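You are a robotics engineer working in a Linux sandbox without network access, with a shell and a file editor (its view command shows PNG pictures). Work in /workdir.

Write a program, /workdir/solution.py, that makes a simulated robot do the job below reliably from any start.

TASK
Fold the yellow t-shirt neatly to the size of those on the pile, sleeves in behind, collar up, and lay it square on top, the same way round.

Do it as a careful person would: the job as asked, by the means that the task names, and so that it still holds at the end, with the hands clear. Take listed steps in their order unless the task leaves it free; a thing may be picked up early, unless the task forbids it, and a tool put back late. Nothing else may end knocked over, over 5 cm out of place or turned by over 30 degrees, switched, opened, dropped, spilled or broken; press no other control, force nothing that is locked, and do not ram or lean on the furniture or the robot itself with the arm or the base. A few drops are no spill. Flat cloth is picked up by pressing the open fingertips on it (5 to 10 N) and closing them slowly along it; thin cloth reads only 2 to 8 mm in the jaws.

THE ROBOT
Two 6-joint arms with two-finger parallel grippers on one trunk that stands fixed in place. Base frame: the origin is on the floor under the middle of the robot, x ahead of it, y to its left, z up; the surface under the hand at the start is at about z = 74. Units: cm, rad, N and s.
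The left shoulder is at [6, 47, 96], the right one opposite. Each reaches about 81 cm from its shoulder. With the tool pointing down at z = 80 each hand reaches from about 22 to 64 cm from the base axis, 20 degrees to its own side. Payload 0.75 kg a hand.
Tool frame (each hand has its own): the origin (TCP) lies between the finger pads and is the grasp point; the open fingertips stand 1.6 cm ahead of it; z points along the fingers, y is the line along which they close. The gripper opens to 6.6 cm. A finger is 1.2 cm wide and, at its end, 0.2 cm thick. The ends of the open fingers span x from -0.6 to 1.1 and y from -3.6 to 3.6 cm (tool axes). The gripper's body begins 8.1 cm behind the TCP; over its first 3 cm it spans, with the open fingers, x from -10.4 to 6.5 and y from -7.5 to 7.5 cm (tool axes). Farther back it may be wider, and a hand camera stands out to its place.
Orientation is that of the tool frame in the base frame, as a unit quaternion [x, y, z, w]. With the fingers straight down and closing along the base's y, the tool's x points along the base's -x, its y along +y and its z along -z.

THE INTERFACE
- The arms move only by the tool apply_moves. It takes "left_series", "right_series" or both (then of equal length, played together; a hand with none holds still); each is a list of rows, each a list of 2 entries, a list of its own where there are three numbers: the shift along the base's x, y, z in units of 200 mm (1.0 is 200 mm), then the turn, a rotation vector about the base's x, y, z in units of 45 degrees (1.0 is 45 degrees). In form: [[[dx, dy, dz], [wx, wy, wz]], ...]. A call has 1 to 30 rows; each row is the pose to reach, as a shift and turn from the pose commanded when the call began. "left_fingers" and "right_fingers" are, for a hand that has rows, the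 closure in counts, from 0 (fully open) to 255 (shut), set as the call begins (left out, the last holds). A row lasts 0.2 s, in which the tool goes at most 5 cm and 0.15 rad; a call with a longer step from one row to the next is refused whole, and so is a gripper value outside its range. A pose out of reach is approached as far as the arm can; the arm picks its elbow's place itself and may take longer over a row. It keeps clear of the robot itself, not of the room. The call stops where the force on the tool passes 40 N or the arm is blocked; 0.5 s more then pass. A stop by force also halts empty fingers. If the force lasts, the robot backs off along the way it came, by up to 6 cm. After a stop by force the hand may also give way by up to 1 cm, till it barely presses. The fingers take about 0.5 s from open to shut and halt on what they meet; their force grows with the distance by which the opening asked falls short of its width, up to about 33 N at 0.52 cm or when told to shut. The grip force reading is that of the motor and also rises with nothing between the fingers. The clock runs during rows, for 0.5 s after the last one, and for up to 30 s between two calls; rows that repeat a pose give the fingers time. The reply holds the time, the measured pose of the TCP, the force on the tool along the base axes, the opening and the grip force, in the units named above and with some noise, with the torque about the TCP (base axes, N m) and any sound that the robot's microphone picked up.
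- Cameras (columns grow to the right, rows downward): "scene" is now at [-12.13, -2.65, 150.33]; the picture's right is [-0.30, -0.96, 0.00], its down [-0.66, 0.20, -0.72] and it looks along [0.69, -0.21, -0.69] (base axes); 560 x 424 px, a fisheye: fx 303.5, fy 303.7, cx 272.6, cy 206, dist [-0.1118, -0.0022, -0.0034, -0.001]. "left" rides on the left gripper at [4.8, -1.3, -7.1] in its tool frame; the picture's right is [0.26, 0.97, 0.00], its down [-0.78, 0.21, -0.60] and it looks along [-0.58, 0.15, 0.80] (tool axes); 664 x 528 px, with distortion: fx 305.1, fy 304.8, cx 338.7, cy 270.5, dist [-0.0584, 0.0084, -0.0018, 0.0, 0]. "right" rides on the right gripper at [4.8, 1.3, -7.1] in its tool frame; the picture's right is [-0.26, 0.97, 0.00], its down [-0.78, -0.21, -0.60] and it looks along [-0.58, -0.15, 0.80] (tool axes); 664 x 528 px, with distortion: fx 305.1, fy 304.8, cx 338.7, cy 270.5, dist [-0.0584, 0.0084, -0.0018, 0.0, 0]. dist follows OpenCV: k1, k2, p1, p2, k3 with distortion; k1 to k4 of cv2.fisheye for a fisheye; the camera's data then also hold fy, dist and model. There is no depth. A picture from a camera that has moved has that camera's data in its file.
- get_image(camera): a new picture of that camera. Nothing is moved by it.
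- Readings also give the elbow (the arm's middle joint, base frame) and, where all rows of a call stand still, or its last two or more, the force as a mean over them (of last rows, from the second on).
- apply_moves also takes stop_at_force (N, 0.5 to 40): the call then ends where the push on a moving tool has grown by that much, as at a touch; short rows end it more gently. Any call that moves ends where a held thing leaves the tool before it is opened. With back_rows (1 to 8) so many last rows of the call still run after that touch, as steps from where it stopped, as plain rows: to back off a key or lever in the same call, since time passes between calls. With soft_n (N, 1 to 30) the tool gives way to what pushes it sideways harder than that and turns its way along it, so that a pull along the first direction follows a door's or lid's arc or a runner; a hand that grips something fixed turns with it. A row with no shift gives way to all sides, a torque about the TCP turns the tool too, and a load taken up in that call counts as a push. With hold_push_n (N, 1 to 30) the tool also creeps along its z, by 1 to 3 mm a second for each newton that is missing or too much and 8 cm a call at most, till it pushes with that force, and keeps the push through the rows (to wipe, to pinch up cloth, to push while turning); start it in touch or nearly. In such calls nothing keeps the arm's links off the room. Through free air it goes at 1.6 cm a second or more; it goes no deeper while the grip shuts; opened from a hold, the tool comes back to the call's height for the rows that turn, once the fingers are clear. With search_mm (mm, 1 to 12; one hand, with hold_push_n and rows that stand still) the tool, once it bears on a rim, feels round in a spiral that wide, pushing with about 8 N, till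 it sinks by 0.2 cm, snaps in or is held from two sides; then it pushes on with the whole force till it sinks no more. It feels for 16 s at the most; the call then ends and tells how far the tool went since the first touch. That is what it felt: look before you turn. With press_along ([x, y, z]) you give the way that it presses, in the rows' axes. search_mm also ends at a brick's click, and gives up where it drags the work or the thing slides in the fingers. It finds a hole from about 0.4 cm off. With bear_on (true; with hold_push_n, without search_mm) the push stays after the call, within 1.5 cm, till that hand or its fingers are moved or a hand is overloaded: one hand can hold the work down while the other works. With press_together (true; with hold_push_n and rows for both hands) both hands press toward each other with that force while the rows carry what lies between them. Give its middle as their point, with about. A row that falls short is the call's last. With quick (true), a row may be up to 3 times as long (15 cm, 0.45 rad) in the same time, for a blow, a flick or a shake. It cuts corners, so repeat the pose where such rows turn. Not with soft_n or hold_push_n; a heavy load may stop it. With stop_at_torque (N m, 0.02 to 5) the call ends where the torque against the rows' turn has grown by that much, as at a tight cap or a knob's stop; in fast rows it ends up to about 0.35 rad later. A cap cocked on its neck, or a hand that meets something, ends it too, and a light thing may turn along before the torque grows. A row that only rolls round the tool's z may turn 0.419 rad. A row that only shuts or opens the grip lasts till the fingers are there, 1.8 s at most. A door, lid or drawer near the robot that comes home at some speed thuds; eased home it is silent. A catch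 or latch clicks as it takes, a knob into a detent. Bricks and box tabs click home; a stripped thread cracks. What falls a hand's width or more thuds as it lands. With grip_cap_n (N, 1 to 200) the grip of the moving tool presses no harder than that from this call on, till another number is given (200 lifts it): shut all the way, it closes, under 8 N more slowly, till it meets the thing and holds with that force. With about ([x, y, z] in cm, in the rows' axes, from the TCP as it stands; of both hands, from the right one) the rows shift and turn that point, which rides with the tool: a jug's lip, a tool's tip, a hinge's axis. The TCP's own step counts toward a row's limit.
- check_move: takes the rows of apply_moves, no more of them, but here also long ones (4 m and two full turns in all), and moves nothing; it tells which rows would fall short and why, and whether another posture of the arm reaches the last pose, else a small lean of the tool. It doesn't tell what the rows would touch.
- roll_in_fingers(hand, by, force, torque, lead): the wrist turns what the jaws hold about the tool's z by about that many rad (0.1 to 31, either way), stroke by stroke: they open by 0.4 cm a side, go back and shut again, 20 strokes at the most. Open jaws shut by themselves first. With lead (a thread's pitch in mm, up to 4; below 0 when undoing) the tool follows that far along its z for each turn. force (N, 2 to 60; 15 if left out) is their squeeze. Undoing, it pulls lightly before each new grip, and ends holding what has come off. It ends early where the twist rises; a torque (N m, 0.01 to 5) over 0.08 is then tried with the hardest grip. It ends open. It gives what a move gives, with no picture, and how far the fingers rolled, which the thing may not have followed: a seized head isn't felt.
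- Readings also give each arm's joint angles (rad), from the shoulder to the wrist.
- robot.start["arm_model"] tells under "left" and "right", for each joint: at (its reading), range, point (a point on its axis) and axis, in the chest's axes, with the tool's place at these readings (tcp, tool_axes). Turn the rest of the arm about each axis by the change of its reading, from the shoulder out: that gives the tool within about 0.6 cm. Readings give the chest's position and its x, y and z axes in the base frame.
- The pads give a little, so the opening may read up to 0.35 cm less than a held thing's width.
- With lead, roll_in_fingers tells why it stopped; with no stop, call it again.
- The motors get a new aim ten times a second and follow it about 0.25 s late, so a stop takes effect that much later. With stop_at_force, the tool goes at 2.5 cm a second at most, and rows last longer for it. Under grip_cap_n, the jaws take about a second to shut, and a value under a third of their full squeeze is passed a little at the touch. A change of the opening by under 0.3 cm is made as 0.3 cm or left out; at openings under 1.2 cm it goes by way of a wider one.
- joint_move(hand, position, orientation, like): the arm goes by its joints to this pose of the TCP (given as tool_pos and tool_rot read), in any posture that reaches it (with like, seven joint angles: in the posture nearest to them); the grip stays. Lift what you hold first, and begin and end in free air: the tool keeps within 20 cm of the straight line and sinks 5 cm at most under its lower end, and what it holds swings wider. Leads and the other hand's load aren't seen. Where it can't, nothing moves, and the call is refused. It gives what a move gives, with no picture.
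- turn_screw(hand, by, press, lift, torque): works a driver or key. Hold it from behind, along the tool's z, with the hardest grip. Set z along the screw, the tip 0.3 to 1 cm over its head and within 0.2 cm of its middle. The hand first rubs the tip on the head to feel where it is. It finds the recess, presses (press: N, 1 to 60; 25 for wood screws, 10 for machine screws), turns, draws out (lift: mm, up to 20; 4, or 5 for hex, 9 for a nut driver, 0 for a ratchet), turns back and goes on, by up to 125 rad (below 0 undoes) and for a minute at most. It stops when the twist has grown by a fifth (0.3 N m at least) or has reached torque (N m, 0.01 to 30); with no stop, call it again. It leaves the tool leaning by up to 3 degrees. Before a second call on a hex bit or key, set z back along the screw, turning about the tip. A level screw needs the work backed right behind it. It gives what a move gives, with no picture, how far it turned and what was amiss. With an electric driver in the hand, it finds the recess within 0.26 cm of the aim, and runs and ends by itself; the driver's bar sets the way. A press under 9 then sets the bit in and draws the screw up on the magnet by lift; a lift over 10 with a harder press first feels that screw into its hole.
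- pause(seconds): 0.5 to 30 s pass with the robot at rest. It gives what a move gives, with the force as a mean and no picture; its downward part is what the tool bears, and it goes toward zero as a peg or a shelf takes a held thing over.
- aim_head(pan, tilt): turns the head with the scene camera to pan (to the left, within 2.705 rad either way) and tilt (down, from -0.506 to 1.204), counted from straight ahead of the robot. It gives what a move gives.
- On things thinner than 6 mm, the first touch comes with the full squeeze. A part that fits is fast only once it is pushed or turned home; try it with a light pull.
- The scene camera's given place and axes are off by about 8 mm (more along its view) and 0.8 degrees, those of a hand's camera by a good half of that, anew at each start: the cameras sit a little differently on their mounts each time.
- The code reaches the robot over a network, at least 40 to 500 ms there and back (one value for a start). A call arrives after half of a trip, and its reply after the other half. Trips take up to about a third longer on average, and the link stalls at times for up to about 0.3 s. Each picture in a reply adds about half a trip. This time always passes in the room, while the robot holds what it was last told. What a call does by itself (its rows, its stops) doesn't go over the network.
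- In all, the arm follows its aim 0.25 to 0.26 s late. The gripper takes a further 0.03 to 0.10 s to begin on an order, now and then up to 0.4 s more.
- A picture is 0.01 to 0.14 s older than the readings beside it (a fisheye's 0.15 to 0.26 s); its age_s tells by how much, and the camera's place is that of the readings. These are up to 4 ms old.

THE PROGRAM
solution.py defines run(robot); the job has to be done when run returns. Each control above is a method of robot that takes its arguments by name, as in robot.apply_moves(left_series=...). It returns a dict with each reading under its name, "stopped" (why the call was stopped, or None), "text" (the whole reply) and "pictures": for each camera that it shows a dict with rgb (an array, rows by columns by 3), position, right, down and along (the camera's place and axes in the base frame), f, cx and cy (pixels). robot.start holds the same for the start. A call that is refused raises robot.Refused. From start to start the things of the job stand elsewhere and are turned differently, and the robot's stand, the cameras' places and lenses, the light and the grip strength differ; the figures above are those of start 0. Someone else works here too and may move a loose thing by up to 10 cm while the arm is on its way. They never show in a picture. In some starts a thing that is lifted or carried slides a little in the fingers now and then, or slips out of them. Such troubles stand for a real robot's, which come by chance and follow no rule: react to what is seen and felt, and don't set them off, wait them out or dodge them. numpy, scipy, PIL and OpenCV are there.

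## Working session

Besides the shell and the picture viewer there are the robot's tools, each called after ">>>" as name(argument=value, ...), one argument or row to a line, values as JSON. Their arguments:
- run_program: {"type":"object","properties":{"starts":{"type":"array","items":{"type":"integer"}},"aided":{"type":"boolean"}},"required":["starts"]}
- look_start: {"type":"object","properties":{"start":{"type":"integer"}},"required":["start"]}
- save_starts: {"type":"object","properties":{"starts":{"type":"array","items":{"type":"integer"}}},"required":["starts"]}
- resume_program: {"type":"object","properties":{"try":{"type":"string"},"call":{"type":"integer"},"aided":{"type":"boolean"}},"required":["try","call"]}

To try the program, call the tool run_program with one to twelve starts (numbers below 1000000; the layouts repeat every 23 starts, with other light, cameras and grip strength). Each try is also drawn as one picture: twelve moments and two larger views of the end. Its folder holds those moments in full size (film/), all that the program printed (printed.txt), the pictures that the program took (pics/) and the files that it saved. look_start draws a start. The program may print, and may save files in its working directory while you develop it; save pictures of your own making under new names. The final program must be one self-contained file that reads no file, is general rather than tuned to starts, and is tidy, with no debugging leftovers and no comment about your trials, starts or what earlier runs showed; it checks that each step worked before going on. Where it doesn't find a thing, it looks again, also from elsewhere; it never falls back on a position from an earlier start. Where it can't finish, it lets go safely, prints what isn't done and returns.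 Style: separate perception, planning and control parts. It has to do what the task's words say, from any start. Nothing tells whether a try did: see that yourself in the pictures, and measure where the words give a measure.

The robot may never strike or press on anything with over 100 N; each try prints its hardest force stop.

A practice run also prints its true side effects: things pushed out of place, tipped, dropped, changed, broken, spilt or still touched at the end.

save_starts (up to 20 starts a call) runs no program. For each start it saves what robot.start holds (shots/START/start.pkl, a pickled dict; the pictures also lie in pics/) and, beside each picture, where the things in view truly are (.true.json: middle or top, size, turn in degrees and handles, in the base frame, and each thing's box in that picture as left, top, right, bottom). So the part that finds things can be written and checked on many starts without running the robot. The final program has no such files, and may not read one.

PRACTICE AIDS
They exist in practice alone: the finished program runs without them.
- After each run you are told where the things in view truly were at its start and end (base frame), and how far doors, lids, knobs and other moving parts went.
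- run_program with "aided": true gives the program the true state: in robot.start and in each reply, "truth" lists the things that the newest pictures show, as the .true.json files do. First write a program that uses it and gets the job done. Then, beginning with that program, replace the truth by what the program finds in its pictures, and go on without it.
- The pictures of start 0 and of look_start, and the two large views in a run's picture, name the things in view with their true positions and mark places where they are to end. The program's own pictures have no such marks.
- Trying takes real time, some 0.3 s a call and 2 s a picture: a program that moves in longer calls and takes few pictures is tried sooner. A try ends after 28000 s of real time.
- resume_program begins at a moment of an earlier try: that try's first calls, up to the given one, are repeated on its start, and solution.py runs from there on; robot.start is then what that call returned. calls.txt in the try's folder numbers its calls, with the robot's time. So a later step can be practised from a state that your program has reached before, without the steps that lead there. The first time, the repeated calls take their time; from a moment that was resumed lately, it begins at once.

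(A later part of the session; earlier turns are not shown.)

```bash
cd /workdir; cat src/c_plan.py src/d_control.py
```

```text
# ---------------------------------------------------------------- planning

MOUNT_EDGE, MOUNT_TOP = 17.4, 83.3      # the plate that carries the arms


def tour_for_calibration():
    """Pairs of poses that show the shut fingers' ends, from nearly upright to nearly level."""
    stops = (((40, 20, 98), (0, -30)), ((35, 25, 83), (-30, -5)), ((52, 25, 83), (-10, -15)), ((40, 12, 85), (0, -65)))
    return [{h: Pose(np.multiply(p, (1, s, 1)), -90 * s, np.multiply(lean, (1, s))) for h, s in SIDE.items()} for p, lean in stops]


def mount_clearance(pose):
    """How far the gripper's body keeps from the arms' plate."""
    back, side = unit(pose.yaw), unit(pose.yaw + 90)
    corners = pose.p - 9.7 * pose.along + np.array([xyz(a * back + b * side, 0) for a, b in ((2, 7.5), (2, -7.5), (-3, 7.5), (-3, -7.5), (-6.5, 0))])
    corners[:, 2] += (corners[:, :2] - pose.p[:2] + 9.7 * pose.along[:2]) @ pose.along[:2]
    return np.maximum(corners[:, 0] - MOUNT_EDGE, corners[:, 2] - MOUNT_TOP - 1).min()


def fits_by_mount(arm, pose):
    return mount_clearance(pose) > 0.2 and mount_clearance(arm.as_read(pose)) > 0.4


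def grip_pose(arm, xy, yaw, lean=0.0, z=TABLE):
    """The pose in reach that is nearest to this yaw and lean, and to having both fingertips level."""
    changes = sorted(itertools.product(range(-15, 16, 5), range(-70, 71, 2), range(-16, 17, 2)), key=lambda c: 1.5 * abs(c[0]) + abs(c[1]) + 2.5 * abs(c[2]))
    for turn, more, tilt in changes:
        pose = Pose(xyz(xy, z), yaw + turn, Frame((0, 0), yaw + turn).at(lean + more, tilt))
        if abs(lean + more) <= 50 and arm.stretch(pose) <= arm.EASY_STRETCH and fits_by_mount(arm, pose):
            return pose
    raise Trouble(f'the {arm.name} hand cannot reach the cloth')


class Fold:
    """A pinch with both hands, and the way along which they then carry the cloth.

    grips: where to pinch. further: each hand's shift for another try. outward: the way to slide off at the end.
    heading: which way the collar points afterwards. way(grips): pairs of poses and the length of a row.
    """
    opening, force = 5.2, 8.5
    thickness = 0.29        # read in the jaws when all layers are caught


class DrawOut(Fold):
    """Draws a hem that lies too near the arms' plate out to where it can be pinched."""
    opening, thickness, HEM_AT = 4.5, 0.17, 24.6

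    def __init__(self, arms, shirt, hem):
        self.grips = {h: grip_pose(arms[h], shirt.at(11 - LENGTH, SIDE[h] * 11.5), shirt.heading - SIDE[h] * 90) for h in HANDS}
        self.further, self.outward, self.heading = both(shirt.u), both(0.3 * shirt.u), shirt.heading
        self.pull = {h: max(0.0, self.HEM_AT - hem[h][0] - 1) * shirt.u for h in HANDS}

    def way(self, grips):
        return [({h: grips[h].moved(share * self.pull[h], 1.2) for h in HANDS}, 1.5) for share in (0.2, 1)]


class TurnOver(Fold):
    """Lifts the shirt by its hem and lays it down on its back, collar to the near left."""
    opening, force, thickness = 3.0, 6, 0.17
    BITE, ASIDE = 1.4, 13
    FIRST, LAST = Frame((28.3, 26), -47), Frame((53.5, -3.8), -50)

    def __init__(self, arms, shirt, hem, pile):
        self.hem = Frame((hem['left'] + hem['right']) / 2, shirt.heading).moved(self.BITE)
        self.grips = {h: grip_pose(arms[h], hem[h] + self.BITE * shirt.u, shirt.heading - SIDE[h] * 90) for h in HANDS}
        clear = np.array([0, max(0.0, pile.at(*outline_of(FOLDED).T)[:, 1].max() + 13 - self.LAST.origin[1])])
        self.first, self.last = (Frame(frame.origin + clear, frame.heading) for frame in (self.FIRST, self.LAST))
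        self.further, self.outward, self.heading = both(0.4 * shirt.u), both(self.last.u), self.last.heading + 180

    def way(self, grips):
        hem, first, last, drop = self.hem, self.first, self.last, LENGTH - 1.5 - self.BITE

        def hands(frame, z, lean=0):
            return {h: Pose(xyz(frame.at(0, SIDE[h] * (self.ASIDE + 0.2)), TABLE + z), frame.heading - SIDE[h] * 90, lean * frame.u) for h in HANDS}

        def laying(short):
            share = short / np.linalg.norm(last.origin - first.origin)
            return Frame(last.origin + (first.origin - last.origin) * share, last.heading + (first.heading - last.heading) * share)

        return [(hands(hem.moved(3), 4), 2.5), (hands(hem.moved(8), 20, 10), 3.5),
                (hands(first.moved(4), drop + 3, 15), 3.5), (hands(first, drop + 3, 15), 2),
                (hands(first.moved(2), drop - 0.5, 10), 2), (hands(laying(drop / 2 + 2), drop / 2), 2.5),
                (hands(laying(5.5), 3.5), 2.5), (hands(last, 1.8), 2)]


def crease_points(collar, hem, side, crease):
    """Where the left hand (by the collar) and the right one (by the hem's corner) pinch the crease of a side."""
    return {'left': collar.at(-4.7, side * crease), 'right': hem.at(3.3, side * (CREASE_AT_HEM - HALF_WIDTH))}


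class FirstSide(Fold):
    """Hangs the shirt from its left crease, swings it round and lays it down, collar away, on its side and sleeve."""
    TAUT, CREASE = 0.4, 8.6

    def __init__(self, arms, collar, hem):
        points = crease_points(collar, hem, 1, self.CREASE)
        along = bearing(points['left'] - points['right']) % 360
        self.grips = {'left': grip_pose(arms['left'], points['left'], along - 180, 8), 'right': grip_pose(arms['right'], points['right'], along)}
        self.further, self.outward, self.heading = {'left': 0.7 * collar.v - 0.6 * collar.u, 'right': 0.7 * collar.u}, both(unit(107)), 15

    def way(self, grips):
        line = grips['left'].p[:2] - grips['right'].p[:2]
        crease, span = Frame(grips['left'].p[:2], bearing(line) % 360), np.linalg.norm(line) + self.TAUT
        drop = CREASE_AT_COLLAR + PATTERN[:, 1].max() + 0.2

        def hands(collar_end, heading, z, left_lean=(0, 0), right_lean=(0, 0)):
            axes = Frame(collar_end, heading)
            return {'left': Pose(xyz(axes.origin, TABLE + z), heading - 180, axes.at(*left_lean) - axes.origin),
                    'right': Pose(xyz(axes.at(-span), TABLE + z), heading, axes.at(*right_lean) - axes.origin)}

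        return [({h: grips[h].moved(-0.5 * crease.v, 3) for h in HANDS}, 2.2), (hands(crease.at(0, -7), crease.heading, 17, (-10, 0)), 3),
                (hands((36, 19.5), 125, drop, (-8, 0)), 3), (hands((44, 12), 90, drop), 3), (hands((53, 0), 45, drop, right_lean=(5, 0)), 3),
                (hands((57, -7), 21, drop - 1, right_lean=(8, 0)), 2), (hands((57, -4.5), 20, drop - 4.5, right_lean=(8, 0)), 2),
                (hands((57, 7), 19, 15.5, right_lean=(5, 0)), 2.2), (hands((57, 19.5), 18, 3, right_lean=(3, 12)), 2.2),
                (hands((56.5, 23.5), 17, 1.2, right_lean=(3, 20)), 1.6)]


class SecondSide(Fold):
    """Lifts the right crease across the shirt, which draws the side and sleeve in, and lays it back over them."""
    CREASE, LIFT = 8.0, {'left': 13.5, 'right': 9}

    def __init__(self, arms, collar, hem, left_crease):
        points = crease_points(collar, hem, -1, (left_crease + self.CREASE) / 2)
        self.grips = {'left': grip_pose(arms['left'], points['left'], collar.heading),
                      'right': grip_pose(arms['right'], points['right'], collar.heading + 180, -6)}
        self.further, self.outward, self.heading = {'left': -0.6 * collar.u, 'right': 0.7 * collar.u}, both(-collar.v), collar.heading

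    def way(self, grips):
        inward, lift = -self.outward['left'], self.LIFT
        return [({h: grips[h].moved(z=2) for h in HANDS}, 2.2),
                ({h: grips[h].moved((lift[h] + 0.3) * inward, lift[h] + 0.5) for h in HANDS}, 2.2),
                ({h: grips[h].moved((lift[h] / 2 - 0.7) * inward, lift[h] / 2) for h in HANDS}, 1.8),
                ({h: grips[h].moved(0.3 * inward, 0.8) for h in HANDS}, 1.8)]


class OntoPile(Fold):
    """Hangs the strip in half and lays it on the pile from the collar's end."""
    opening, thickness = 5.5, 0.45
    ASIDE, LEAN = 5.0, 35
    LAST = FOLDED[0, 0] + 2.7       # the hands' last and first place along the pile
    FIRST = LAST + HALF_FOLD - 0.5

    def __init__(self, arms, strip, width, pile):
        self.middle, self.pile, aside = strip.moved(-HALF_FOLD), pile, np.clip(width / 2 - 2.5, 4, self.ASIDE)
        self.grips = {h: grip_pose(arms[h], self.middle.at(0, SIDE[h] * aside), strip.heading - SIDE[h] * 90, self.LEAN, TABLE + 0.3) for h in HANDS}
        self.further, self.outward, self.heading = {h: -0.2 * SIDE[h] * strip.v for h in HANDS}, both(-pile.u), pile.heading

    def way(self, grips):
        aside = {h: self.middle.local(grips[h].p[:2])[1] + 0.1 * SIDE[h] for h in HANDS}
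        first, free = self.pile.moved(self.FIRST), PILE_HEIGHT + HALF_FOLD + 1.4

        def hands(frame, z):
            return {h: Pose(xyz(frame.at(0, aside[h]), grips[h].p[2] + z), frame.heading - SIDE[h] * 90, -SIDE[h] * self.LEAN * frame.v) for h in HANDS}

        return [(hands(self.middle, 2.5), 2), (hands(self.middle, free - PILE_HEIGHT), 2.5), (hands(first.moved(0, 14), free), 2.5),
                (hands(first, free), 2), (hands(first.moved(-1), free - 4), 1.5),
                (hands(first.moved(-9.5), PILE_HEIGHT + 9), 1.8), (hands(self.pile.moved(self.LAST), PILE_HEIGHT + 1.8), 1.8)]

    @classmethod
    def misplacement(cls, arms, pile):
        """How far a pile lies beyond the left hand's reach, too near the arms' plate or the strip, or turned too far."""
        return np.array([np.linalg.norm(pile.at(cls.FIRST, cls.ASIDE) - arms['left'].shoulder[:2]) - 75.5,
                         MOUNT_EDGE + 4.9 - pile.at(cls.LAST - 2.5, np.array([-cls.ASIDE, cls.ASIDE]))[:, 0].min(),
                         pile.at(*outline_of(FOLDED).T)[:, 1].max() + 5.5, (abs(wrap(pile.heading - 5)) - 25) / 4])


class Push:
    """A slide of the pile by two fingertips at the foot of one side: its way, in degrees from the collar's, and the arc."""
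    EFFORT = {90: 0.4, -90: 0.4, 0: 0.8, 180: 1.2}
    HEIGHT, GYRATION, RUN_UP = TABLE + 0.7, 10.0, 2.0
    MOST = np.array([40, 7, 2.0])

    def __init__(self, pile, way, side, length, drift, bend):
        self.pile, self.way, self.length, self.drift, self.bend = pile, way, length, drift, bend
        self.depth, self.twist = side
        self.aside = -(np.radians(bend) * self.GYRATION ** 2 + 9 * np.sin(np.radians(drift))) / np.cos(np.radians(drift))

    def pile_after(self, travel):
        turn = self.bend * travel
        return Frame(self.pile.origin + travel * unit(self.pile.heading + self.way + self.drift + turn / 2), self.pile.heading + turn)

    def hand(self, travel):
        """The hand's pose when the pile has gone this far; below zero it has not met the pile yet."""
        ahead = self.pile_after(max(travel, 0)).moved(turn=self.way)
        return Pose(xyz(ahead.at(min(travel, 0) - self.depth, np.clip(self.aside, -4.5, 4.5)), self.HEIGHT), ahead.heading + self.twist)

    def strain(self, arm):
        """By how much the push asks more than the fingers, the arm or the room give."""
        excess = [abs(self.aside) - 7]
        for pose in (self.hand(-self.RUN_UP), self.hand(self.length)):
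            excess += [(arm.stretch(pose) - arm.LONGEST_STRETCH) / 11, 1.5 - mount_clearance(pose), (abs(arm.roll(pose)) - 155) / 5]
        return np.maximum(excess, 0)

    def stroke(self, travel):
        return [self.hand(part) for part in (-self.RUN_UP, *np.linspace(0, travel, 2 + int(travel / 5)))]


def plan_push(arm, pile, misplacement, sides):
    """The first of the one or two pushes that most easily bring the pile's misplacement well under zero."""
    def pushes(x, ways):
        chain = []
        for way, arc in zip(ways, np.reshape(x, (-1, 3)) * Push.MOST):
            chain.append(Push(chain[-1].pile_after(chain[-1].length) if chain else pile, way, sides[way], *arc))
        return chain

    def shortfall(chain):
        return np.maximum(misplacement(chain[-1].pile_after(chain[-1].length)) + 1.2, 0)

    def misfit(x, ways):
        chain = pushes(x, ways)
        return np.r_[shortfall(chain), 0.35 * x, 2 * np.concatenate([push.strain(arm) for push in chain])]

    best = (np.inf, None)
    for count in (1, 2):
        straight = [np.ravel([(length, 0, 0) for length in lengths]) for lengths in itertools.product(np.linspace(0.03, 0.9, 9), repeat=count)]
        for ways in itertools.permutations(Push.EFFORT, count):
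            effort = sum(Push.EFFORT[way] for way in ways)
            if effort >= best[0]:
                continue
            start = min(straight, key=lambda x: np.linalg.norm(shortfall(pushes(x, ways))))
            fit = optimize.least_squares(misfit, start, args=(ways,), bounds=([0, -1, -1] * count, 1), x_scale=[0.1, 1, 1] * count, ftol=0.01, max_nfev=15)
            first = pushes(fit.x, ways)[0]
            if fit.cost + effort < best[0] and first.length > 0.5 and first.strain(arm).max() < 0.5:
                best = (fit.cost + effort, first)
    return best[1]


# ---------------------------------------------------------------- control

class Arm:
    """An arm's kinematics, its readings and what it was last told."""
    EASY_STRETCH, LONGEST_STRETCH = 57.5, 58.8
    FRICTION_LAG = np.radians([0.2, 1.0, 0.45, 0.3, 0.2, 0.15])

    def __init__(self, name, start):
        model, chest = start['arm_model'][name], np.array(start['chest position'])
        self.name = name
        self.joints = [i for i, axis in enumerate(model['axis']) if np.linalg.norm(axis) > 0.5]
        self.zero = np.array(model['at'])[self.joints]
        self.points = np.array(model['point'])[self.joints] + chest
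        self.axes = np.array(model['axis'])[self.joints]
        self.axes /= np.linalg.norm(self.axes, axis=1)[:, None]
        self.tcp, self.tool_axes = np.array(model['tcp']) + chest, Rot.from_matrix(np.array(model['tool_axes']).T).as_matrix()
        self.shoulder, self.hand_length = self.points[1], np.linalg.norm(self.tcp - self.points[4])
        self.offsets, self.lag = np.zeros(6), np.zeros(6)
        self.read(start)
        self.settle(self.pose)

    def read(self, reply):
        self.reply = reply
        angles = np.array(reply[self.name + '_joint angles'])[self.joints]
        tool = np.array(reply[self.name + '_tool_pos']), Rot.from_quat(reply[self.name + '_tool_rot'])
        self.pose = self.unwound(Pose.of_tool(*self.shifted(*tool, angles, self.offsets)))
        self.angles, self.width = angles + self.offsets, reply[self.name + '_gripper_width']

    def calibrate(self, offsets):
        """From now on take the joints to stand this far from their readings."""
        self.offsets = offsets
        self.read(self.reply)
        self.settle(self.pose)

    def wrist(self, pose):
        return pose.tcp - self.hand_length * pose.along - self.shoulder

    def stretch(self, pose):
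        return np.linalg.norm(self.wrist(pose))

    def roll(self, pose):
        return wrap(pose.yaw - bearing(self.wrist(pose)))

    def unwound(self, pose):
        """The pose with its yaw counted so that the wrist passes none of its stops on the way to another."""
        return Pose(pose.p, bearing(self.wrist(pose)) + self.roll(pose), pose.lean)

    def within_reach(self, pose):
        """The pose, leant away from the shoulder as far as the arm's length asks."""
        straight = Pose(pose.p, pose.yaw, Pose.lean_towards(pose.p - self.shoulder))

        def excess(share):
            return self.stretch(pose.toward(straight, share)) - self.LONGEST_STRETCH

        if excess(0) <= 0:
            return pose
        return straight if excess(1) >= 0 else pose.toward(straight, optimize.brentq(excess, 0, 1, xtol=0.003))

    def forward(self, angles):
        """The TCP, the tool's rotation and their Jacobian."""
        turned, shift, points, axes = np.eye(3), np.zeros(3), [], []
        for turn, axis, point in zip(Rot.from_rotvec(self.axes * (angles - self.zero)[:, None]).as_matrix(), self.axes, self.points):
            points.append(turned @ point + shift)
            axes.append(turned @ axis)
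            shift, turned = shift + turned @ (point - turn @ point), turned @ turn
        tcp, axes = turned @ self.tcp + shift, np.array(axes)
        return tcp, Rot.from_matrix(turned @ self.tool_axes), np.vstack([np.cross(axes, tcp - np.array(points)).T, axes.T])

    def inverse(self, pose, angles):
        weight, wanted = np.array([1, 1, 1, 20, 20, 20.]), pose.rotation
        for _ in range(20):
            tcp, rotation, jacobian = self.forward(angles)
            error = np.r_[pose.tcp - tcp, (wanted * rotation.inv()).as_rotvec()] * weight
            if np.abs(error).max() < 0.01:
                break
            jacobian = jacobian * weight[:, None]
            step = np.linalg.solve(jacobian.T @ jacobian + 0.3 * np.eye(6), jacobian.T @ error)
            angles = angles + step * min(1, 0.4 / np.abs(step).max())
        return angles

    def shifted(self, tcp, rotation, angles, change):
        """Where the tool gets by this change of the joints."""
        (p0, r0, _), (p1, r1, _) = self.forward(angles), self.forward(angles + change)
        return tcp + p1 - p0, r1 * r0.inv() * rotation

    def tip_shifts(self, pose):
        """The fingertips' shift for a radian of each joint."""
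        jacobian = self.forward(self.inverse(pose, self.angles))[2]
        return jacobian[:3] + np.cross(jacobian[3:].T, TIP * pose.along).T

    def as_read(self, pose):
        return Pose.of_tool(*self.shifted(pose.tcp, pose.rotation, self.inverse(pose, self.angles), -self.offsets))

    def led(self, pose, angles):
        """The command under which the joints' offsets and friction leave the tool at the pose."""
        return self.shifted(pose.tcp, pose.rotation, angles, self.lag - self.offsets)

    def commands(self, path, pressing):
        angles, commands = self.inverse(self.goal, self.angles), [self.command]
        for pose in path:
            before, angles = angles, self.inverse(pose, angles)
            if not pressing:
                change = angles - before
                self.lag = self.lag + (self.FRICTION_LAG * np.sign(change) - self.lag) * np.clip(np.abs(change) / np.radians(0.5), 0, 1)
            commands.append(self.led(pose, angles))
        return commands

    def settle(self, goal, pressing=False, stopped=False):
        """Take up where a call has left the arm, so that the next one makes up for its sag."""
        self.goal = goal
        if stopped:
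            self.goal, self.lag = self.pose, np.zeros(6)
        elif pressing:
            sink = np.linalg.lstsq(self.forward(self.angles)[2], [0, 0, -0.5, 0, 0, 0], rcond=None)[0]
            self.lag = sink + self.FRICTION_LAG * np.clip(sink / np.radians(0.2), -1, 1)
            self.goal = Pose(self.pose.p, goal.yaw, goal.lean)
        self.command = self.led(self.pose, self.angles)


class Hands:
    """Moves and grips of both arms."""
    HELD = 0.17
    TRAVEL_HEIGHT = 85

    def __init__(self, robot):
        self.robot = robot
        self.arms = {h: Arm(h, robot.start) for h in HANDS}

    @staticmethod
    def pressing(force):
        return dict(hold_push_n=force, press_along=[0, 0, -1])

    def goals(self, hands=HANDS):
        return {h: self.arms[h].goal for h in hands}

    def play(self, paths, opening=None, **options):
        """Follow equally long paths, a row for each pose. Returns why that was cut short, or None."""
        pressing = 'hold_push_n' in options
        paths = {h: [self.arms[h].within_reach(pose) for pose in path] for h, path in paths.items()}
        commands = [self.arms[h].commands(path, pressing) for h, path in paths.items()]
        rows = []
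        for before, after in zip(zip(*commands), list(zip(*commands))[1:]):
            steps = [(b[0] - a[0], (b[1] * a[1].inv()).as_rotvec()) for a, b in zip(before, after)]
            parts = 1 + int(max(max(np.linalg.norm(shift) / 4.95, np.linalg.norm(turn) / 0.148) for shift, turn in steps))
            rows += [[(p + shift * i / parts, Rot.from_rotvec(turn * i / parts) * r) for (p, r), (shift, turn) in zip(before, steps)]
                     for i in range(1, parts + 1)]
        if opening is not None:
            options.update({h + '_fingers': int(round(255 * (1 - opening / OPEN))) for h in paths})
        stopped = None
        while rows and not stopped:
            count = self.rows_in_call(rows, [self.arms[h].command[1] for h in paths])
            for h, series in zip(paths, zip(*rows[:count])):
                p0, r0 = self.arms[h].command
                options[h + '_series'] = [[((p - p0) / 20).tolist(), ((r * r0.inv()).as_rotvec() / (np.pi / 4)).tolist()] for p, r in series]
                self.arms[h].command = series[-1]
            reply, rows = self.robot.apply_moves(**options), rows[count:]
            stopped = reply['stopped'] or next((f'{key}: {value}' for key, value in reply.items() if 'approached as far' in key), None)
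        for h, arm in self.arms.items():
            arm.read(reply)
            if h in paths:
                arm.settle(paths[h][-1], pressing, stopped)
        return stopped

    @staticmethod
    def rows_in_call(rows, rotations):
        """As many as a call takes, short of half a turn."""
        for count, row in enumerate(rows[:30]):
            if any((r * r0.inv()).magnitude() > 2.9 for (_, r), r0 in zip(row, rotations)):
                return count
        return 30

    def follow(self, way, **options):
        """Go in straight lines by the way's poses, each with the length of a row; the hands arrive together."""
        now = self.goals(way[0][0])
        paths = {h: [] for h in now}
        for poses, stride in way:
            poses = {h: self.arms[h].unwound(pose) for h, pose in poses.items()}
            count = 1 + int(max(max(np.linalg.norm(poses[h].tcp - now[h].tcp) / stride,
                                    np.hypot(poses[h].yaw - now[h].yaw, np.linalg.norm(poses[h].lean - now[h].lean)) / 7.7) for h in now))
            for h in now:
                paths[h] += [now[h].toward(poses[h], i / count) for i in range(1, count + 1)]
            now = poses
        return self.play(paths, **options)

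    def stay(self, hands, rows, **options):
        return self.play({h: [self.arms[h].goal] * rows for h in hands}, **options)

    def near(self, poses, distance):
        return all(np.linalg.norm(self.arms[h].pose.p - pose.p) < distance for h, pose in poses.items())

    def thinner_than(self, thickness):
        """The hands that hold less cloth than this."""
        return [h for h, arm in self.arms.items() if arm.width < thickness]

    def travel(self, poses, opening=None, then=()):
        """Go to the poses over whatever lies on the table; hands that are in each other's way go one at a time."""
        way = [{h: pose.at(max(pose.p[2], self.TRAVEL_HEIGHT)) for h, pose in stage.items()} for stage in (self.goals(poses), poses)]
        stopped = self.follow([(stage, 4.5) for stage in way] + list(then or [(poses, 4.5)]), opening=opening)
        if stopped and len(poses) > 1 and not then:
            for h in (*poses, *poses):
                if not self.near({h: poses[h]}, 4):
                    stopped = self.travel({h: poses[h]})
        return stopped

    def hover(self, grips, opening):
        """Bring the open fingertips to just over the cloth; tells whether they got there."""
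        near = {h: pose.moved(z=0.6 + 0.6 * np.linalg.norm(pose.along[:2])) for h, pose in grips.items()}
        self.travel(grips, opening, [({h: pose.moved(z=3.3) for h, pose in near.items()}, 4.5), (near, 2.2)])
        return self.near(near, 2)

    def spread(self, hands, opening):
        """Open the fingers along the cloth, which flattens what they had gathered, and lift them off it."""
        self.stay(hands, 3, opening=opening, grip_cap_n=200, **self.pressing(3))
        self.follow([({h: pose.moved(z=1.8) for h, pose in self.goals(hands).items()}, 1.5)])

    def pinch(self, grips, force):
        """Press on the cloth and shut the fingers along it. Returns the grips at the height where that was."""
        self.play({h: [pose.at(self.arms[h].goal.p[2])] * 5 for h, pose in grips.items()}, **self.pressing(force))
        if self.stay(grips, 6, opening=0, grip_cap_n=30, **self.pressing(force)):
            self.stay(grips, 5, opening=0)
        return {h: pose.at(self.arms[h].pose.p[2]) for h, pose in grips.items()}

    def pick_up(self, fold):
        """Pinch the cloth and try the hold on the first stretch of the fold's way; a hand that misses a layer tries again a little further on.

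        Returns that way, or None with the hands open and off the cloth.
        """
        grips, trying = dict(fold.grips), HANDS
        for wanted in (fold.thickness, fold.thickness, self.HELD, self.HELD):
            grips.update(self.pinch({h: grips[h] for h in trying}, fold.force))
            trying = self.thinner_than(wanted)
            if not trying:
                way = fold.way(grips)
                self.follow(way[:1])
                trying = self.thinner_than(0.85 * wanted)
                if not trying:
                    return way
                self.follow([({h: pose.moved(z=0.4) for h, pose in grips.items()}, 1.5)])
            self.spread(trying, fold.opening + 0.4)
            grips.update({h: grips[h].moved(fold.further[h]) for h in trying})
            self.follow([({h: grips[h].moved(z=z) for h in trying}, 1.2) for z in (1.8, 0.6)])
        self.spread(HANDS, fold.opening)
        return None

    def carry(self, way):
        """Take the cloth on along the way, one stretch to a call, so that the arms' sag is made up for as it changes.

        Where it slips from a hand or the arms cannot go on, it is taken back. Tells whether it got to the end.
        """
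        for done, (poses, stride) in enumerate(way[1:], 1):
            stopped = self.follow([(poses, stride)])
            if self.thinner_than(0.7 * self.HELD) or stopped and not self.near(poses, 4):
                self.follow(way[:done][::-1])
                return False
        return True

    def release(self, outward):
        """Open a little and slide off the fold, each hand its way."""
        self.stay(outward, 1, opening=2.8)
        self.follow([({h: pose.moved(far * outward[h], z) for h, pose in self.goals(outward).items()}, stride)
                     for far, z, stride in ((2.5, 0.5, 2.2), (3.5, 7, 4))])

    def shove(self, arm, stroke):
        """Feel for the table where the stroke begins, follow it just above, and draw back. Returns where the fingers got to."""
        start = stroke[0]
        self.travel({arm.name: start}, OPEN, [({arm.name: start.moved(-unit(start.yaw), 5)}, 4.5), ({arm.name: start}, 2)])
        self.stay([arm.name], 5, **self.pressing(2))
        level = np.clip(arm.pose.p[2], TABLE - 0.5, TABLE + 0.6) + 0.5
        for pose in stroke:
            if self.follow([({arm.name: pose.at(level)}, 1.3)]):
                break
        reached = arm.pose
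        self.follow([({arm.name: arm.goal.moved(-far * unit(arm.goal.yaw), z)}, 2.5) for far, z in ((1.5, 0.5), (2.5, 8))])
        return reached
```

```bash
cd /workdir; cat src/e_job.py; cat dev/w11.py; cat dev/tail.py; cat dev/x4.py; cat dev/mk2.py dev/mkx.py
```

```text
# ---------------------------------------------------------------- the job

class Job:
    PUSHER = 'right'
    # The head's pan and tilt and the hands' place out of its view: as a rule, and for looking again.
    VANTAGES = (((0.0, 0.9), (38, 40, 102)), ((-0.35, 0.8), (30, 46, 108)), ((0.35, 0.8), (30, 46, 108)))

    def __init__(self, robot):
        self.robot, self.hands = robot, Hands(robot)
        self.arms = self.hands.arms
        self.gaze, self.correction = None, np.zeros(6)
        self.pile, self.pile_outline, self.pile_level = None, outline_of(FOLDED), TABLE + 3.3

    def aim(self, gaze):
        if gaze != self.gaze:
            self.robot.aim_head(pan=gaze[0], tilt=gaze[1])
            self.gaze = gaze

    def camera(self):
        return Camera(self.robot.get_image(camera='scene')['pictures']['scene'], self.correction)

    def look(self, yaws, find):
        """What find makes of a picture with both hands out of the way, turned as they are needed next."""
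        for gaze, place in self.VANTAGES:
            self.aim(gaze)
            self.hands.travel({h: Pose(np.multiply(place, (1, SIDE[h], 1)), yaw) for h, yaw in zip(HANDS, yaws)}, 5)
            try:
                return find(self.camera())
            except Trouble as trouble:
                reason = trouble
        raise reason

    def see_pile(self, camera):
        self.pile = find_pile(TopView(camera, self.pile_level), self.pile_outline, self.pile)
        return self.pile

    def calibrate(self):
        """Find how the head's camera sits and how far the joints are off, from where it shows the fingertips."""
        self.aim(self.VANTAGES[0][0])
        upright = {h: arm.tip_shifts(Pose([40, SIDE[h] * 20, 82], 0)) for h, arm in self.arms.items()}
        sightings = []
        for poses in tour_for_calibration():
            self.hands.follow([(poses, 4.5), (poses, 4.5)], opening=0)
            camera = self.camera()
            for h, arm in self.arms.items():
                pixel = find_fingertip(camera, arm.pose)
                if pixel is not None:
                    sightings.append((h, camera.picture, arm.pose.p + arm.pose.rotation.apply([0.3, 0, -0.2]), arm.tip_shifts(arm.pose), pixel))
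        if len(sightings) < 5:
            raise Trouble('the camera does not show the fingertips')
        self.correction, offsets = fit_calibration(sightings, upright)
        for h, arm in self.arms.items():
            arm.calibrate(offsets[h])

    def fold(self, yaws, plan):
        """Look, pinch where the plan says unless something has moved meanwhile, try the hold, carry and let go."""
        def survey(camera):
            view = TopView(camera)
            return view, plan(camera, view)

        for _ in range(4):
            view, fold = self.look(yaws, survey)
            if not self.hands.hover(fold.grips, fold.opening) or TopView(self.camera()).new_cloth(view) > 15:
                continue
            way = self.hands.pick_up(fold)
            if way:
                arrived = self.hands.carry(way)
                self.hands.release(fold.outward)
                if arrived:
                    return fold
        raise Trouble('the cloth could not be pinched up and held')

    def turn_over(self):
        def plan(camera, view):
            shirt = find_shirt(view, range(-180, 180, 6))
            inside = HALF_WIDTH - TurnOver.ASIDE
            hem = {h: find_hem_corner(view, shirt, SIDE[h], inside, LENGTH).at(0, -SIDE[h] * inside) for h in HANDS}
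            if min(point[0] for point in hem.values()) < DrawOut.HEM_AT - 0.6:
                return DrawOut(self.arms, shirt, hem)
            return TurnOver(self.arms, shirt, hem, self.see_pile(camera))

        for _ in range(4):
            fold = self.fold((-90, 90), plan)
            if isinstance(fold, TurnOver):
                return fold.heading
        raise Trouble('the hem could not be drawn into reach')

    def fold_first_side(self, heading):
        def plan(_, view):
            shirt = find_shirt(view, heading + np.arange(-30, 31, 6), (), FACE_UP_LENGTH)
            return FirstSide(self.arms, find_collar(view, shirt), find_hem_corner(view, shirt, 1, HALF_WIDTH - CREASE_AT_HEM, FACE_UP_LENGTH))

        return self.fold((heading - 180, heading), plan).heading

    def fold_second_side(self, heading):
        def plan(_, view):
            shirt = find_shirt(view, heading + np.arange(-30, 31, 6), (1,), FACE_UP_LENGTH)
            collar = shirt.moved(0, shirt.local(find_collar(view, shirt).origin)[1])
            left_crease = edge_near(view, collar.at(np.linspace(-5.7, -3.7, 5)), collar.v, CREASE_AT_COLLAR, 5)
            return SecondSide(self.arms, collar, find_hem_corner(view, shirt, -1, HALF_WIDTH - CREASE_AT_HEM, FACE_UP_LENGTH), left_crease)

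        return self.fold((heading, heading + 150), plan).heading

    def lay_on_pile(self, heading):
        def plan(camera, _):
            return OntoPile(self.arms, *find_strip(TopView(camera, TABLE + 1), heading + np.arange(-30, 31, 6)), self.see_pile(camera))

        self.fold((heading, heading), plan)

    def slide_pile(self, misplacement):
        """Push the pile, a stretch at a time, till it is misplaced no more. How the fingers sat on a side in one push serves the next."""
        arm, sides = self.arms[self.PUSHER], {0: (10.2, 0), 90: (9.1, 0), 180: (9.8, 0), -90: (8.9, 0)}
        for count in range(8):
            if misplacement(self.pile).max() < 0.3 * max(0, count - 2):
                break
            push = plan_push(arm, self.pile, misplacement, sides)
            if push is None:
                break
            travel, before = push.length if push.length < 14 else min(18, 0.65 * push.length), self.pile
            fingers = self.hands.shove(arm, push.stroke(travel))
            self.pile = push.pile_after(travel)
            ahead = self.look((self.arms['left'].goal.yaw, arm.goal.yaw), self.see_pile).moved(turn=push.way)
            if np.linalg.norm(ahead.origin - before.origin) > 1.5:
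                sides[push.way] = (np.clip(-ahead.local(fingers.p[:2])[0], 8.5, 11.5), np.clip(wrap(fingers.yaw - ahead.heading), -10, 10))
            else:
                sides[push.way] = (push.depth - 0.8, push.twist)

    def straighten(self):
        pass

    def do(self):
        self.calibrate()
        heading = self.fold_second_side(self.fold_first_side(self.turn_over()))
        home = self.look((heading, self.pile.heading + 90), self.see_pile)
        self.slide_pile(lambda pile: OntoPile.misplacement(self.arms, pile))
        self.lay_on_pile(heading)
        self.straighten()
        self.pile_level += 0.7
        self.pile_outline = self.look((heading, self.pile.heading - 90), lambda camera: outline_about(TopView(camera, self.pile_level), self.pile))
        self.slide_pile(lambda pile: np.abs(home.offset(pile)) / [1, 1, 4] - 1.9)


def run(robot):
    try:
        Job(robot).do()
    except Trouble as trouble:
        print('Not done:', trouble)
USE_TRUTH = True
def short_way(self, grips):
    aside = {h: self.middle.local(grips[h].p[:2])[1] + 0.1 * SIDE[h] for h in HANDS}
    pile, hang = self.pile, LENGTH - HALF_FOLD - 0.5
    def hands(frame, z):
        return {h: Pose(xyz(frame.at(0, aside[h]), grips[h].p[2] + z), frame.heading - SIDE[h] * 90, -SIDE[h] * self.LEAN * frame.v) for h in HANDS}
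    return [(hands(self.middle, 2.5), 2), (hands(self.middle, hang), 2.5), (hands(pile.moved(self.FIRST, 14), PILE_HEIGHT + hang), 2.5),
            (hands(pile.moved(self.FIRST), PILE_HEIGHT + hang), 2), (hands(pile.moved(self.FIRST - 0.5), PILE_HEIGHT + hang - 3), 1.5),
            (hands(pile.moved(1.5), PILE_HEIGHT + 9.5), 1.8), (hands(pile.moved(self.LAST), PILE_HEIGHT + 2.2), 1.8)]
def variant(v):
    if v % 2:
        OntoPile.way, OntoPile.ASIDE, OntoPile.FIRST, OntoPile.LAST = short_way, 4.4, 11.3, -5.8
    return dict(V=v, HALF_FOLD=(19.5, 17.5)[v % 2], CREASE_AT_HEM=(6.6, 7.4)[v // 2 % 2])
#---
def straighten(job):
    hands, arm = job.hands, job.arms['right']
    job.look((-60, job.pile.heading), lambda c: c); close_up(job, 'before')
    s, top = packet('before')
    if not s: return
    n = top.local(s['neck'][:2])
    if abs(n[1]) < 1.3: return
    side = -np.sign(n[1]); by = side * min(abs(n[1]) - 0.9, 3)
    g = {'right': grip_pose(arm, top.at(n[0] - 3.4, np.clip(n[1] + side * 7.3, -6.8, 6.8)), top.heading, 0, TABLE + 5)}
    hands.travel(g, 3, [({'right': g['right'].moved(z=5)}, 4.5), ({'right': g['right'].moved(z=1)}, 2)])
    p = hands.pinch(g, 4)['right']
    hands.follow([({'right': q}, 1.2) for q in (p.moved(z=1.5), p.moved(0.3 * by * top.v, 4), p.moved(by * top.v, 1.2))]); log('pulled', round(by, 1), arm.width)
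    hands.stay(g, 2, opening=2.5)
    hands.follow([({'right': arm.goal.moved(side * top.v, 5)}, 2)])
Job.straighten = straighten


# ================= development only
import traceback
np.set_printoptions(precision=1, suppress=True, linewidth=200)
STATE = {'clock': 0, 'truth': None, 'pic': -1, 'calls': 0}
def log(*a):
    with open('log.txt', 'a') as f: print(f"[{STATE['clock']:.0f} c{STATE['calls']}]", *a, file=f)

class Proxy:
    def __init__(self, robot): self._r = robot; self.start = robot.start; self.Refused = robot.Refused
    def __getattr__(self, name):
        f = getattr(self._r, name)
        def call(**kw):
            r = f(**kw); STATE['calls'] += 1; STATE['clock'] = r.get('clock', STATE['clock'])
            if name == 'get_image' and r.get('truth'): STATE['truth'] = r['truth']
            return r
        return call

def true_things():
    t = STATE['truth'] or []
    shirt = [x for x in t if x['name'] == 'yellow t-shirt']
    slabs = sorted([x for x in t if x['name'] != 'yellow t-shirt' and 'shirt' in x['name']], key=lambda x: -x['centre'][2])
    return (shirt[0] if shirt else None), slabs

def fs(f): return f'({f.origin[0]:.1f},{f.origin[1]:.1f},{f.heading:.0f})'
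def wrapf(owner, name, after):
    f = owner[name] if isinstance(owner, dict) else getattr(owner, name)
    def g(*a, **k):
        r = f(*a, **k); after(r, *a, **k); return r
    if isinstance(owner, dict): owner[name] = g
    else: setattr(owner, name, g)

def state(hands):
    return ' | '.join(f"{h[0]} {a.pose.p} e{a.pose.p - a.goal.p} y{a.pose.yaw:.0f} l{np.hypot(*a.pose.lean):.0f} w{a.width}" for h, a in hands.arms.items())
def on_shirt(r, *a, **k):
    s, _ = true_things()
    log('shirt', fs(r), 'share %.2f' % STATE['share'], *(['neck err', r.moved(-0.7).local(s['neck'][:2]), 'top', s['top_z'], 'hem', r.local(np.array(s['own_corners'])[:2, :2]).ravel()] if s else []))
def on_pile(r, *a, **k):
    _, slabs = true_things()
    log('pile', fs(r), *[f"true {r.offset(Frame(s['centre'][:2], s['yaw'] + 90))}" for s in slabs])
G = globals()
wrapf(G, 'find_shirt', on_shirt); wrapf(G, 'find_pile', on_pile)
def on_collar(r, *a):
    s, _ = true_things(); log('collar', fs(r), *(['neck err', r.moved(-0.7).local(s['neck'][:2])] if s else []))
wrapf(G, 'find_collar', on_collar); wrapf(G, 'find_strip', lambda r, *a: (on_collar(r[0]), log('width', round(r[1], 1))))
wrapf(G, 'find_hem_corner', lambda r, v, shirt, *a: log('corner', shirt.local(r.origin)))
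wrapf(Hands, 'spread', lambda r, self, hands, *a: log('spread', hands))
wrapf(Hands, 'pick_up', lambda r, self, fold: log('picked', type(fold).__name__, bool(r), *[a.width for a in self.arms.values()]))
wrapf(TopView, 'fit', lambda r, *a: STATE.update(share=r[1]))
wrapf(Hands, 'shove', lambda r, self, arm, stroke: (log('shoved', r.p, round(r.yaw), 'aim', stroke[-1].p)))
wrapf(G, 'plan_push', lambda p, *a: log('push', p and f'way {p.way} len {p.length:.1f} drift {p.drift:.0f} turn {p.bend * p.length:.0f} aside {p.aside:.1f} side {np.array(a[-1][p.way])}'))
wrapf(Hands, 'play', lambda r, self, *a, **k: r and log('STOP', r.replace('out of reach, approached as far as the arm can', '')[:150], state(self)))
wrapf(Hands, 'pinch', lambda r, self, *a: log('pinch', state(self)))
wrapf(Hands, 'carry', lambda r, self, *a: log('laid', r, state(self)))
wrapf(TopView, 'new_cloth', lambda r, *a: r > 2 and log('new cloth', r))


def onplane(cam, uv, z):
    p = cam.picture; K = np.array([[p['f'], 0, p['cx']], [0, p['fy'], p['cy']], [0, 0, 1]])
    n = cv2.fisheye.undistortPoints(np.asarray(uv, float).reshape(-1, 1, 2), K, np.array(p['dist'], float)).reshape(-1, 2)
    d = np.c_[n, np.ones(len(n))] @ cam.axes
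    return cam.place + d * ((z - cam.place[2]) / d[:, 2:])

def truth_correction(pic, t):
    cam0 = Camera(pic); v = TopView(cam0); sp = np.array([.8, .8, .8, .014, .014, .014])
    c = np.array(t['own_corners'])[:, :2]; tf = Frame((c[0] + c[1]) / 2, bearing(c[1] - c[0]) - 90).moved(LENGTH)
    o = outline_of(PATTERN); o = o[v.sample(v.hidden, tf.at(*o.T)) < 0.5]; o = o[tf.at(*o.T)[:, 0] > 25]
    P = np.c_[tf.at(*o.T), np.full(len(o), 74.55)]
    res = lambda x: np.r_[v.sample(v.depth, onplane(cam0, Camera(pic, x * sp).pixel(P), v.z)[:, :2]) / 0.8, x]
    x = np.zeros(6)
    for f in (3, 0.7): x = least_squares(res, x, 0.05, loss='soft_l1', f_scale=f).x
    return x * sp

def on_calibrated(r, job):
    if USE_TRUTH:
        pic = job.look((-90, 90), lambda c: c).picture; s, _ = true_things()
        if s:
            x = truth_correction(pic, s); P = np.array([[30, 10, 74.5], [55, 10, 74.5], [37, -17, 74.5], [45, -45, 74.5]])
            d = onplane(Camera(pic, job.correction), Camera(pic, x).pixel(P), 74.5) - P
            log('calibration error', d[:, :2].ravel(), 'raw', (onplane(Camera(pic), Camera(pic, x).pixel(P), 74.5) - P)[:, :2].ravel())
            np.save('corr_true.npy', x)
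            
    np.save('corr.npy', job.correction)
wrapf(Job, 'calibrate', on_calibrated)
wrapf(G, 'fit_calibration', lambda r, s, u: log('calibrated', len(s), r[0] * [1, 1, 1, 57, 57, 57], *[np.degrees(o) for o in r[1].values()]))
def on_outline(r, view, frame):
    s, slabs = true_things(); log('outline', r.min(0), r.max(0))
    if s:
        top = Frame(slabs[0]['centre'][:2], slabs[0]['yaw'] + 90)
        log('packet neck', top.local(s['neck'][:2]), 'centre', top.local(s['centre'][:2]), 'corners', top.local(np.array(s['corners'])[:, :2]).ravel(), 'hem', top.local(np.array(s['own_corners'])[:2, :2]).ravel(), 'top', s['top_z'], 'pile moved', frame.offset(top))
wrapf(G, 'outline_about', on_outline)

def close_up(job, name='close'):
    hands, p = job.hands, job.pile
    hands.travel({'right': Pose(xyz(p.at(1.5), 106), p.heading, -20 * p.u)}, OPEN)
    hands.stay(['right'], 1)
    pic = job.robot.get_image(camera='right')['pictures']['right']; arm = hands.arms['right']; r = arm.reply
    import pickle
    pickle.dump(dict(pic=pic, read=(r['right_tool_pos'], r['right_tool_rot']), true=(arm.pose.tcp, arm.pose.rotation.as_quat()), things=true_things(), pile=(*p.origin, p.heading)), open(name + '.pkl', 'wb'))

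def packet(tag):
    s, slabs = true_things()
    if s and slabs:
        top = Frame(slabs[0]['centre'][:2], slabs[0]['yaw'] + 90)
        log(tag, 'neck', top.local(s['neck'][:2]), 'centre', top.local(s['centre'][:2]), 'corners', top.local(np.array(s['corners'])[:, :2]).ravel(), 'hem', top.local(np.array(s['own_corners'])[:2, :2]).ravel(), 'top', s['top_z'])
        return s, top
    return None, None

def run(robot):
    pan = robot.start['head pan, tilt']
    v = min(KEYS, key=lambda e: abs(e[0] - pan[0]) + abs(e[1] - pan[1]))[2]
    G.update(variant(v)); log('variant', v, variant(v))
    job = Job(Proxy(robot))
    try:
        job.do(); job.look((-60, job.arms['right'].goal.yaw), job.see_pile)
        s, slabs = true_things()
        if s:
            top = Frame(slabs[0]['centre'][:2], slabs[0]['yaw'] + 90)
            log('END neck', top.local(s['neck'][:2]), 'centre', top.local(s['centre'][:2]), 'corners', top.local(np.array(s['corners'])[:, :2]).ravel(), 'top', s['top_z'])
        close_up(job)
    except Exception:
        log('Traceback', traceback.format_exc()[-200:] if 'Trouble' in traceback.format_exc() else traceback.format_exc()[-700:])
USE_TRUTH = True
def run(robot):
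    job = resumed(robot); hands = job.hands
    def snap(tag):
        robot.get_image(camera='left'); job.camera(); s, _ = true_things(); log(tag, state(hands), s and np.array(s['own_corners'])[:2].ravel())
    try:
        job.gaze = job.VANTAGES[0][0]; u = unit(-50); snap('held')
        hands.stay(HANDS, 1, opening=2.8); snap('open')
        g = hands.goals()
        hands.follow([({h: p.moved(2.5 * u, 0.5) for h, p in g.items()}, 2.2)]); snap('slid')
        hands.follow([({h: p.moved(3.5 * u, 7) for h, p in g.items()}, 4)]); snap('up')
    except Exception: log(traceback.format_exc()[-600:])
"""mk2.py variant.py start... : builds solution.py from src + development tail"""
import sys, pickle, glob
tab=[(*pickle.load(open(f'/workdir/shots/{s}/start.pkl','rb'))['head pan, tilt'],i) for i,s in enumerate(sys.argv[2:])]
src=''.join(open(f).read() for f in sorted(glob.glob('/workdir/src/[a-e]_*.py')))
open('/workdir/solution.py','w').write(src+open('/workdir/dev/tail.py').read()+f'\nKEYS={tab}\n'+open(sys.argv[1]).read())
print(len({t[:2] for t in tab}),'distinct keys')
"""mkx.py variant.py try 'python assignments' : builds solution.py for resume_program"""
import sys, pickle, glob, re, numpy as np
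d=f'/workdir/runs/{sys.argv[2]}'; s=sys.argv[2].split('start')[1]
st=pickle.load(open(f'/workdir/shots/{s}/start.pkl','rb'))
line=[l for l in open(d+'/log.txt') if 'calibrated' in l][0]
nums=[list(map(float,x.split())) for x in re.findall(r'\[([^\]c]*)\]',line)]
src=''.join(open(f).read() for f in sorted(glob.glob('/workdir/src/[a-e]_*.py')))
pre=f"\nMODEL={st['arm_model']!r}\nCORR=np.array({np.load(d+'/corr.npy').tolist()})\nOFFS={dict(left=nums[1],right=nums[2])}\n"
pre=pre.replace('array(','np.array(').replace('np.np.','np.')
body='''
def resumed(robot):
    robot.start.setdefault('arm_model', MODEL)
    job = Job(Proxy(robot)); job.correction = CORR; np.save('corr.npy', CORR)
    for h, arm in job.arms.items(): arm.calibrate(np.radians(OFFS[h]))
    return job
'''
open('/workdir/solution.py','w').write(src+open('/workdir/dev/tail.py').read()+pre+body+open(sys.argv[1]).read()+'\n'+(sys.argv[3] if len(sys.argv)>3 else '')+f'\nTAG={sys.argv[3] if len(sys.argv)>3 else ""!r}\n')
```

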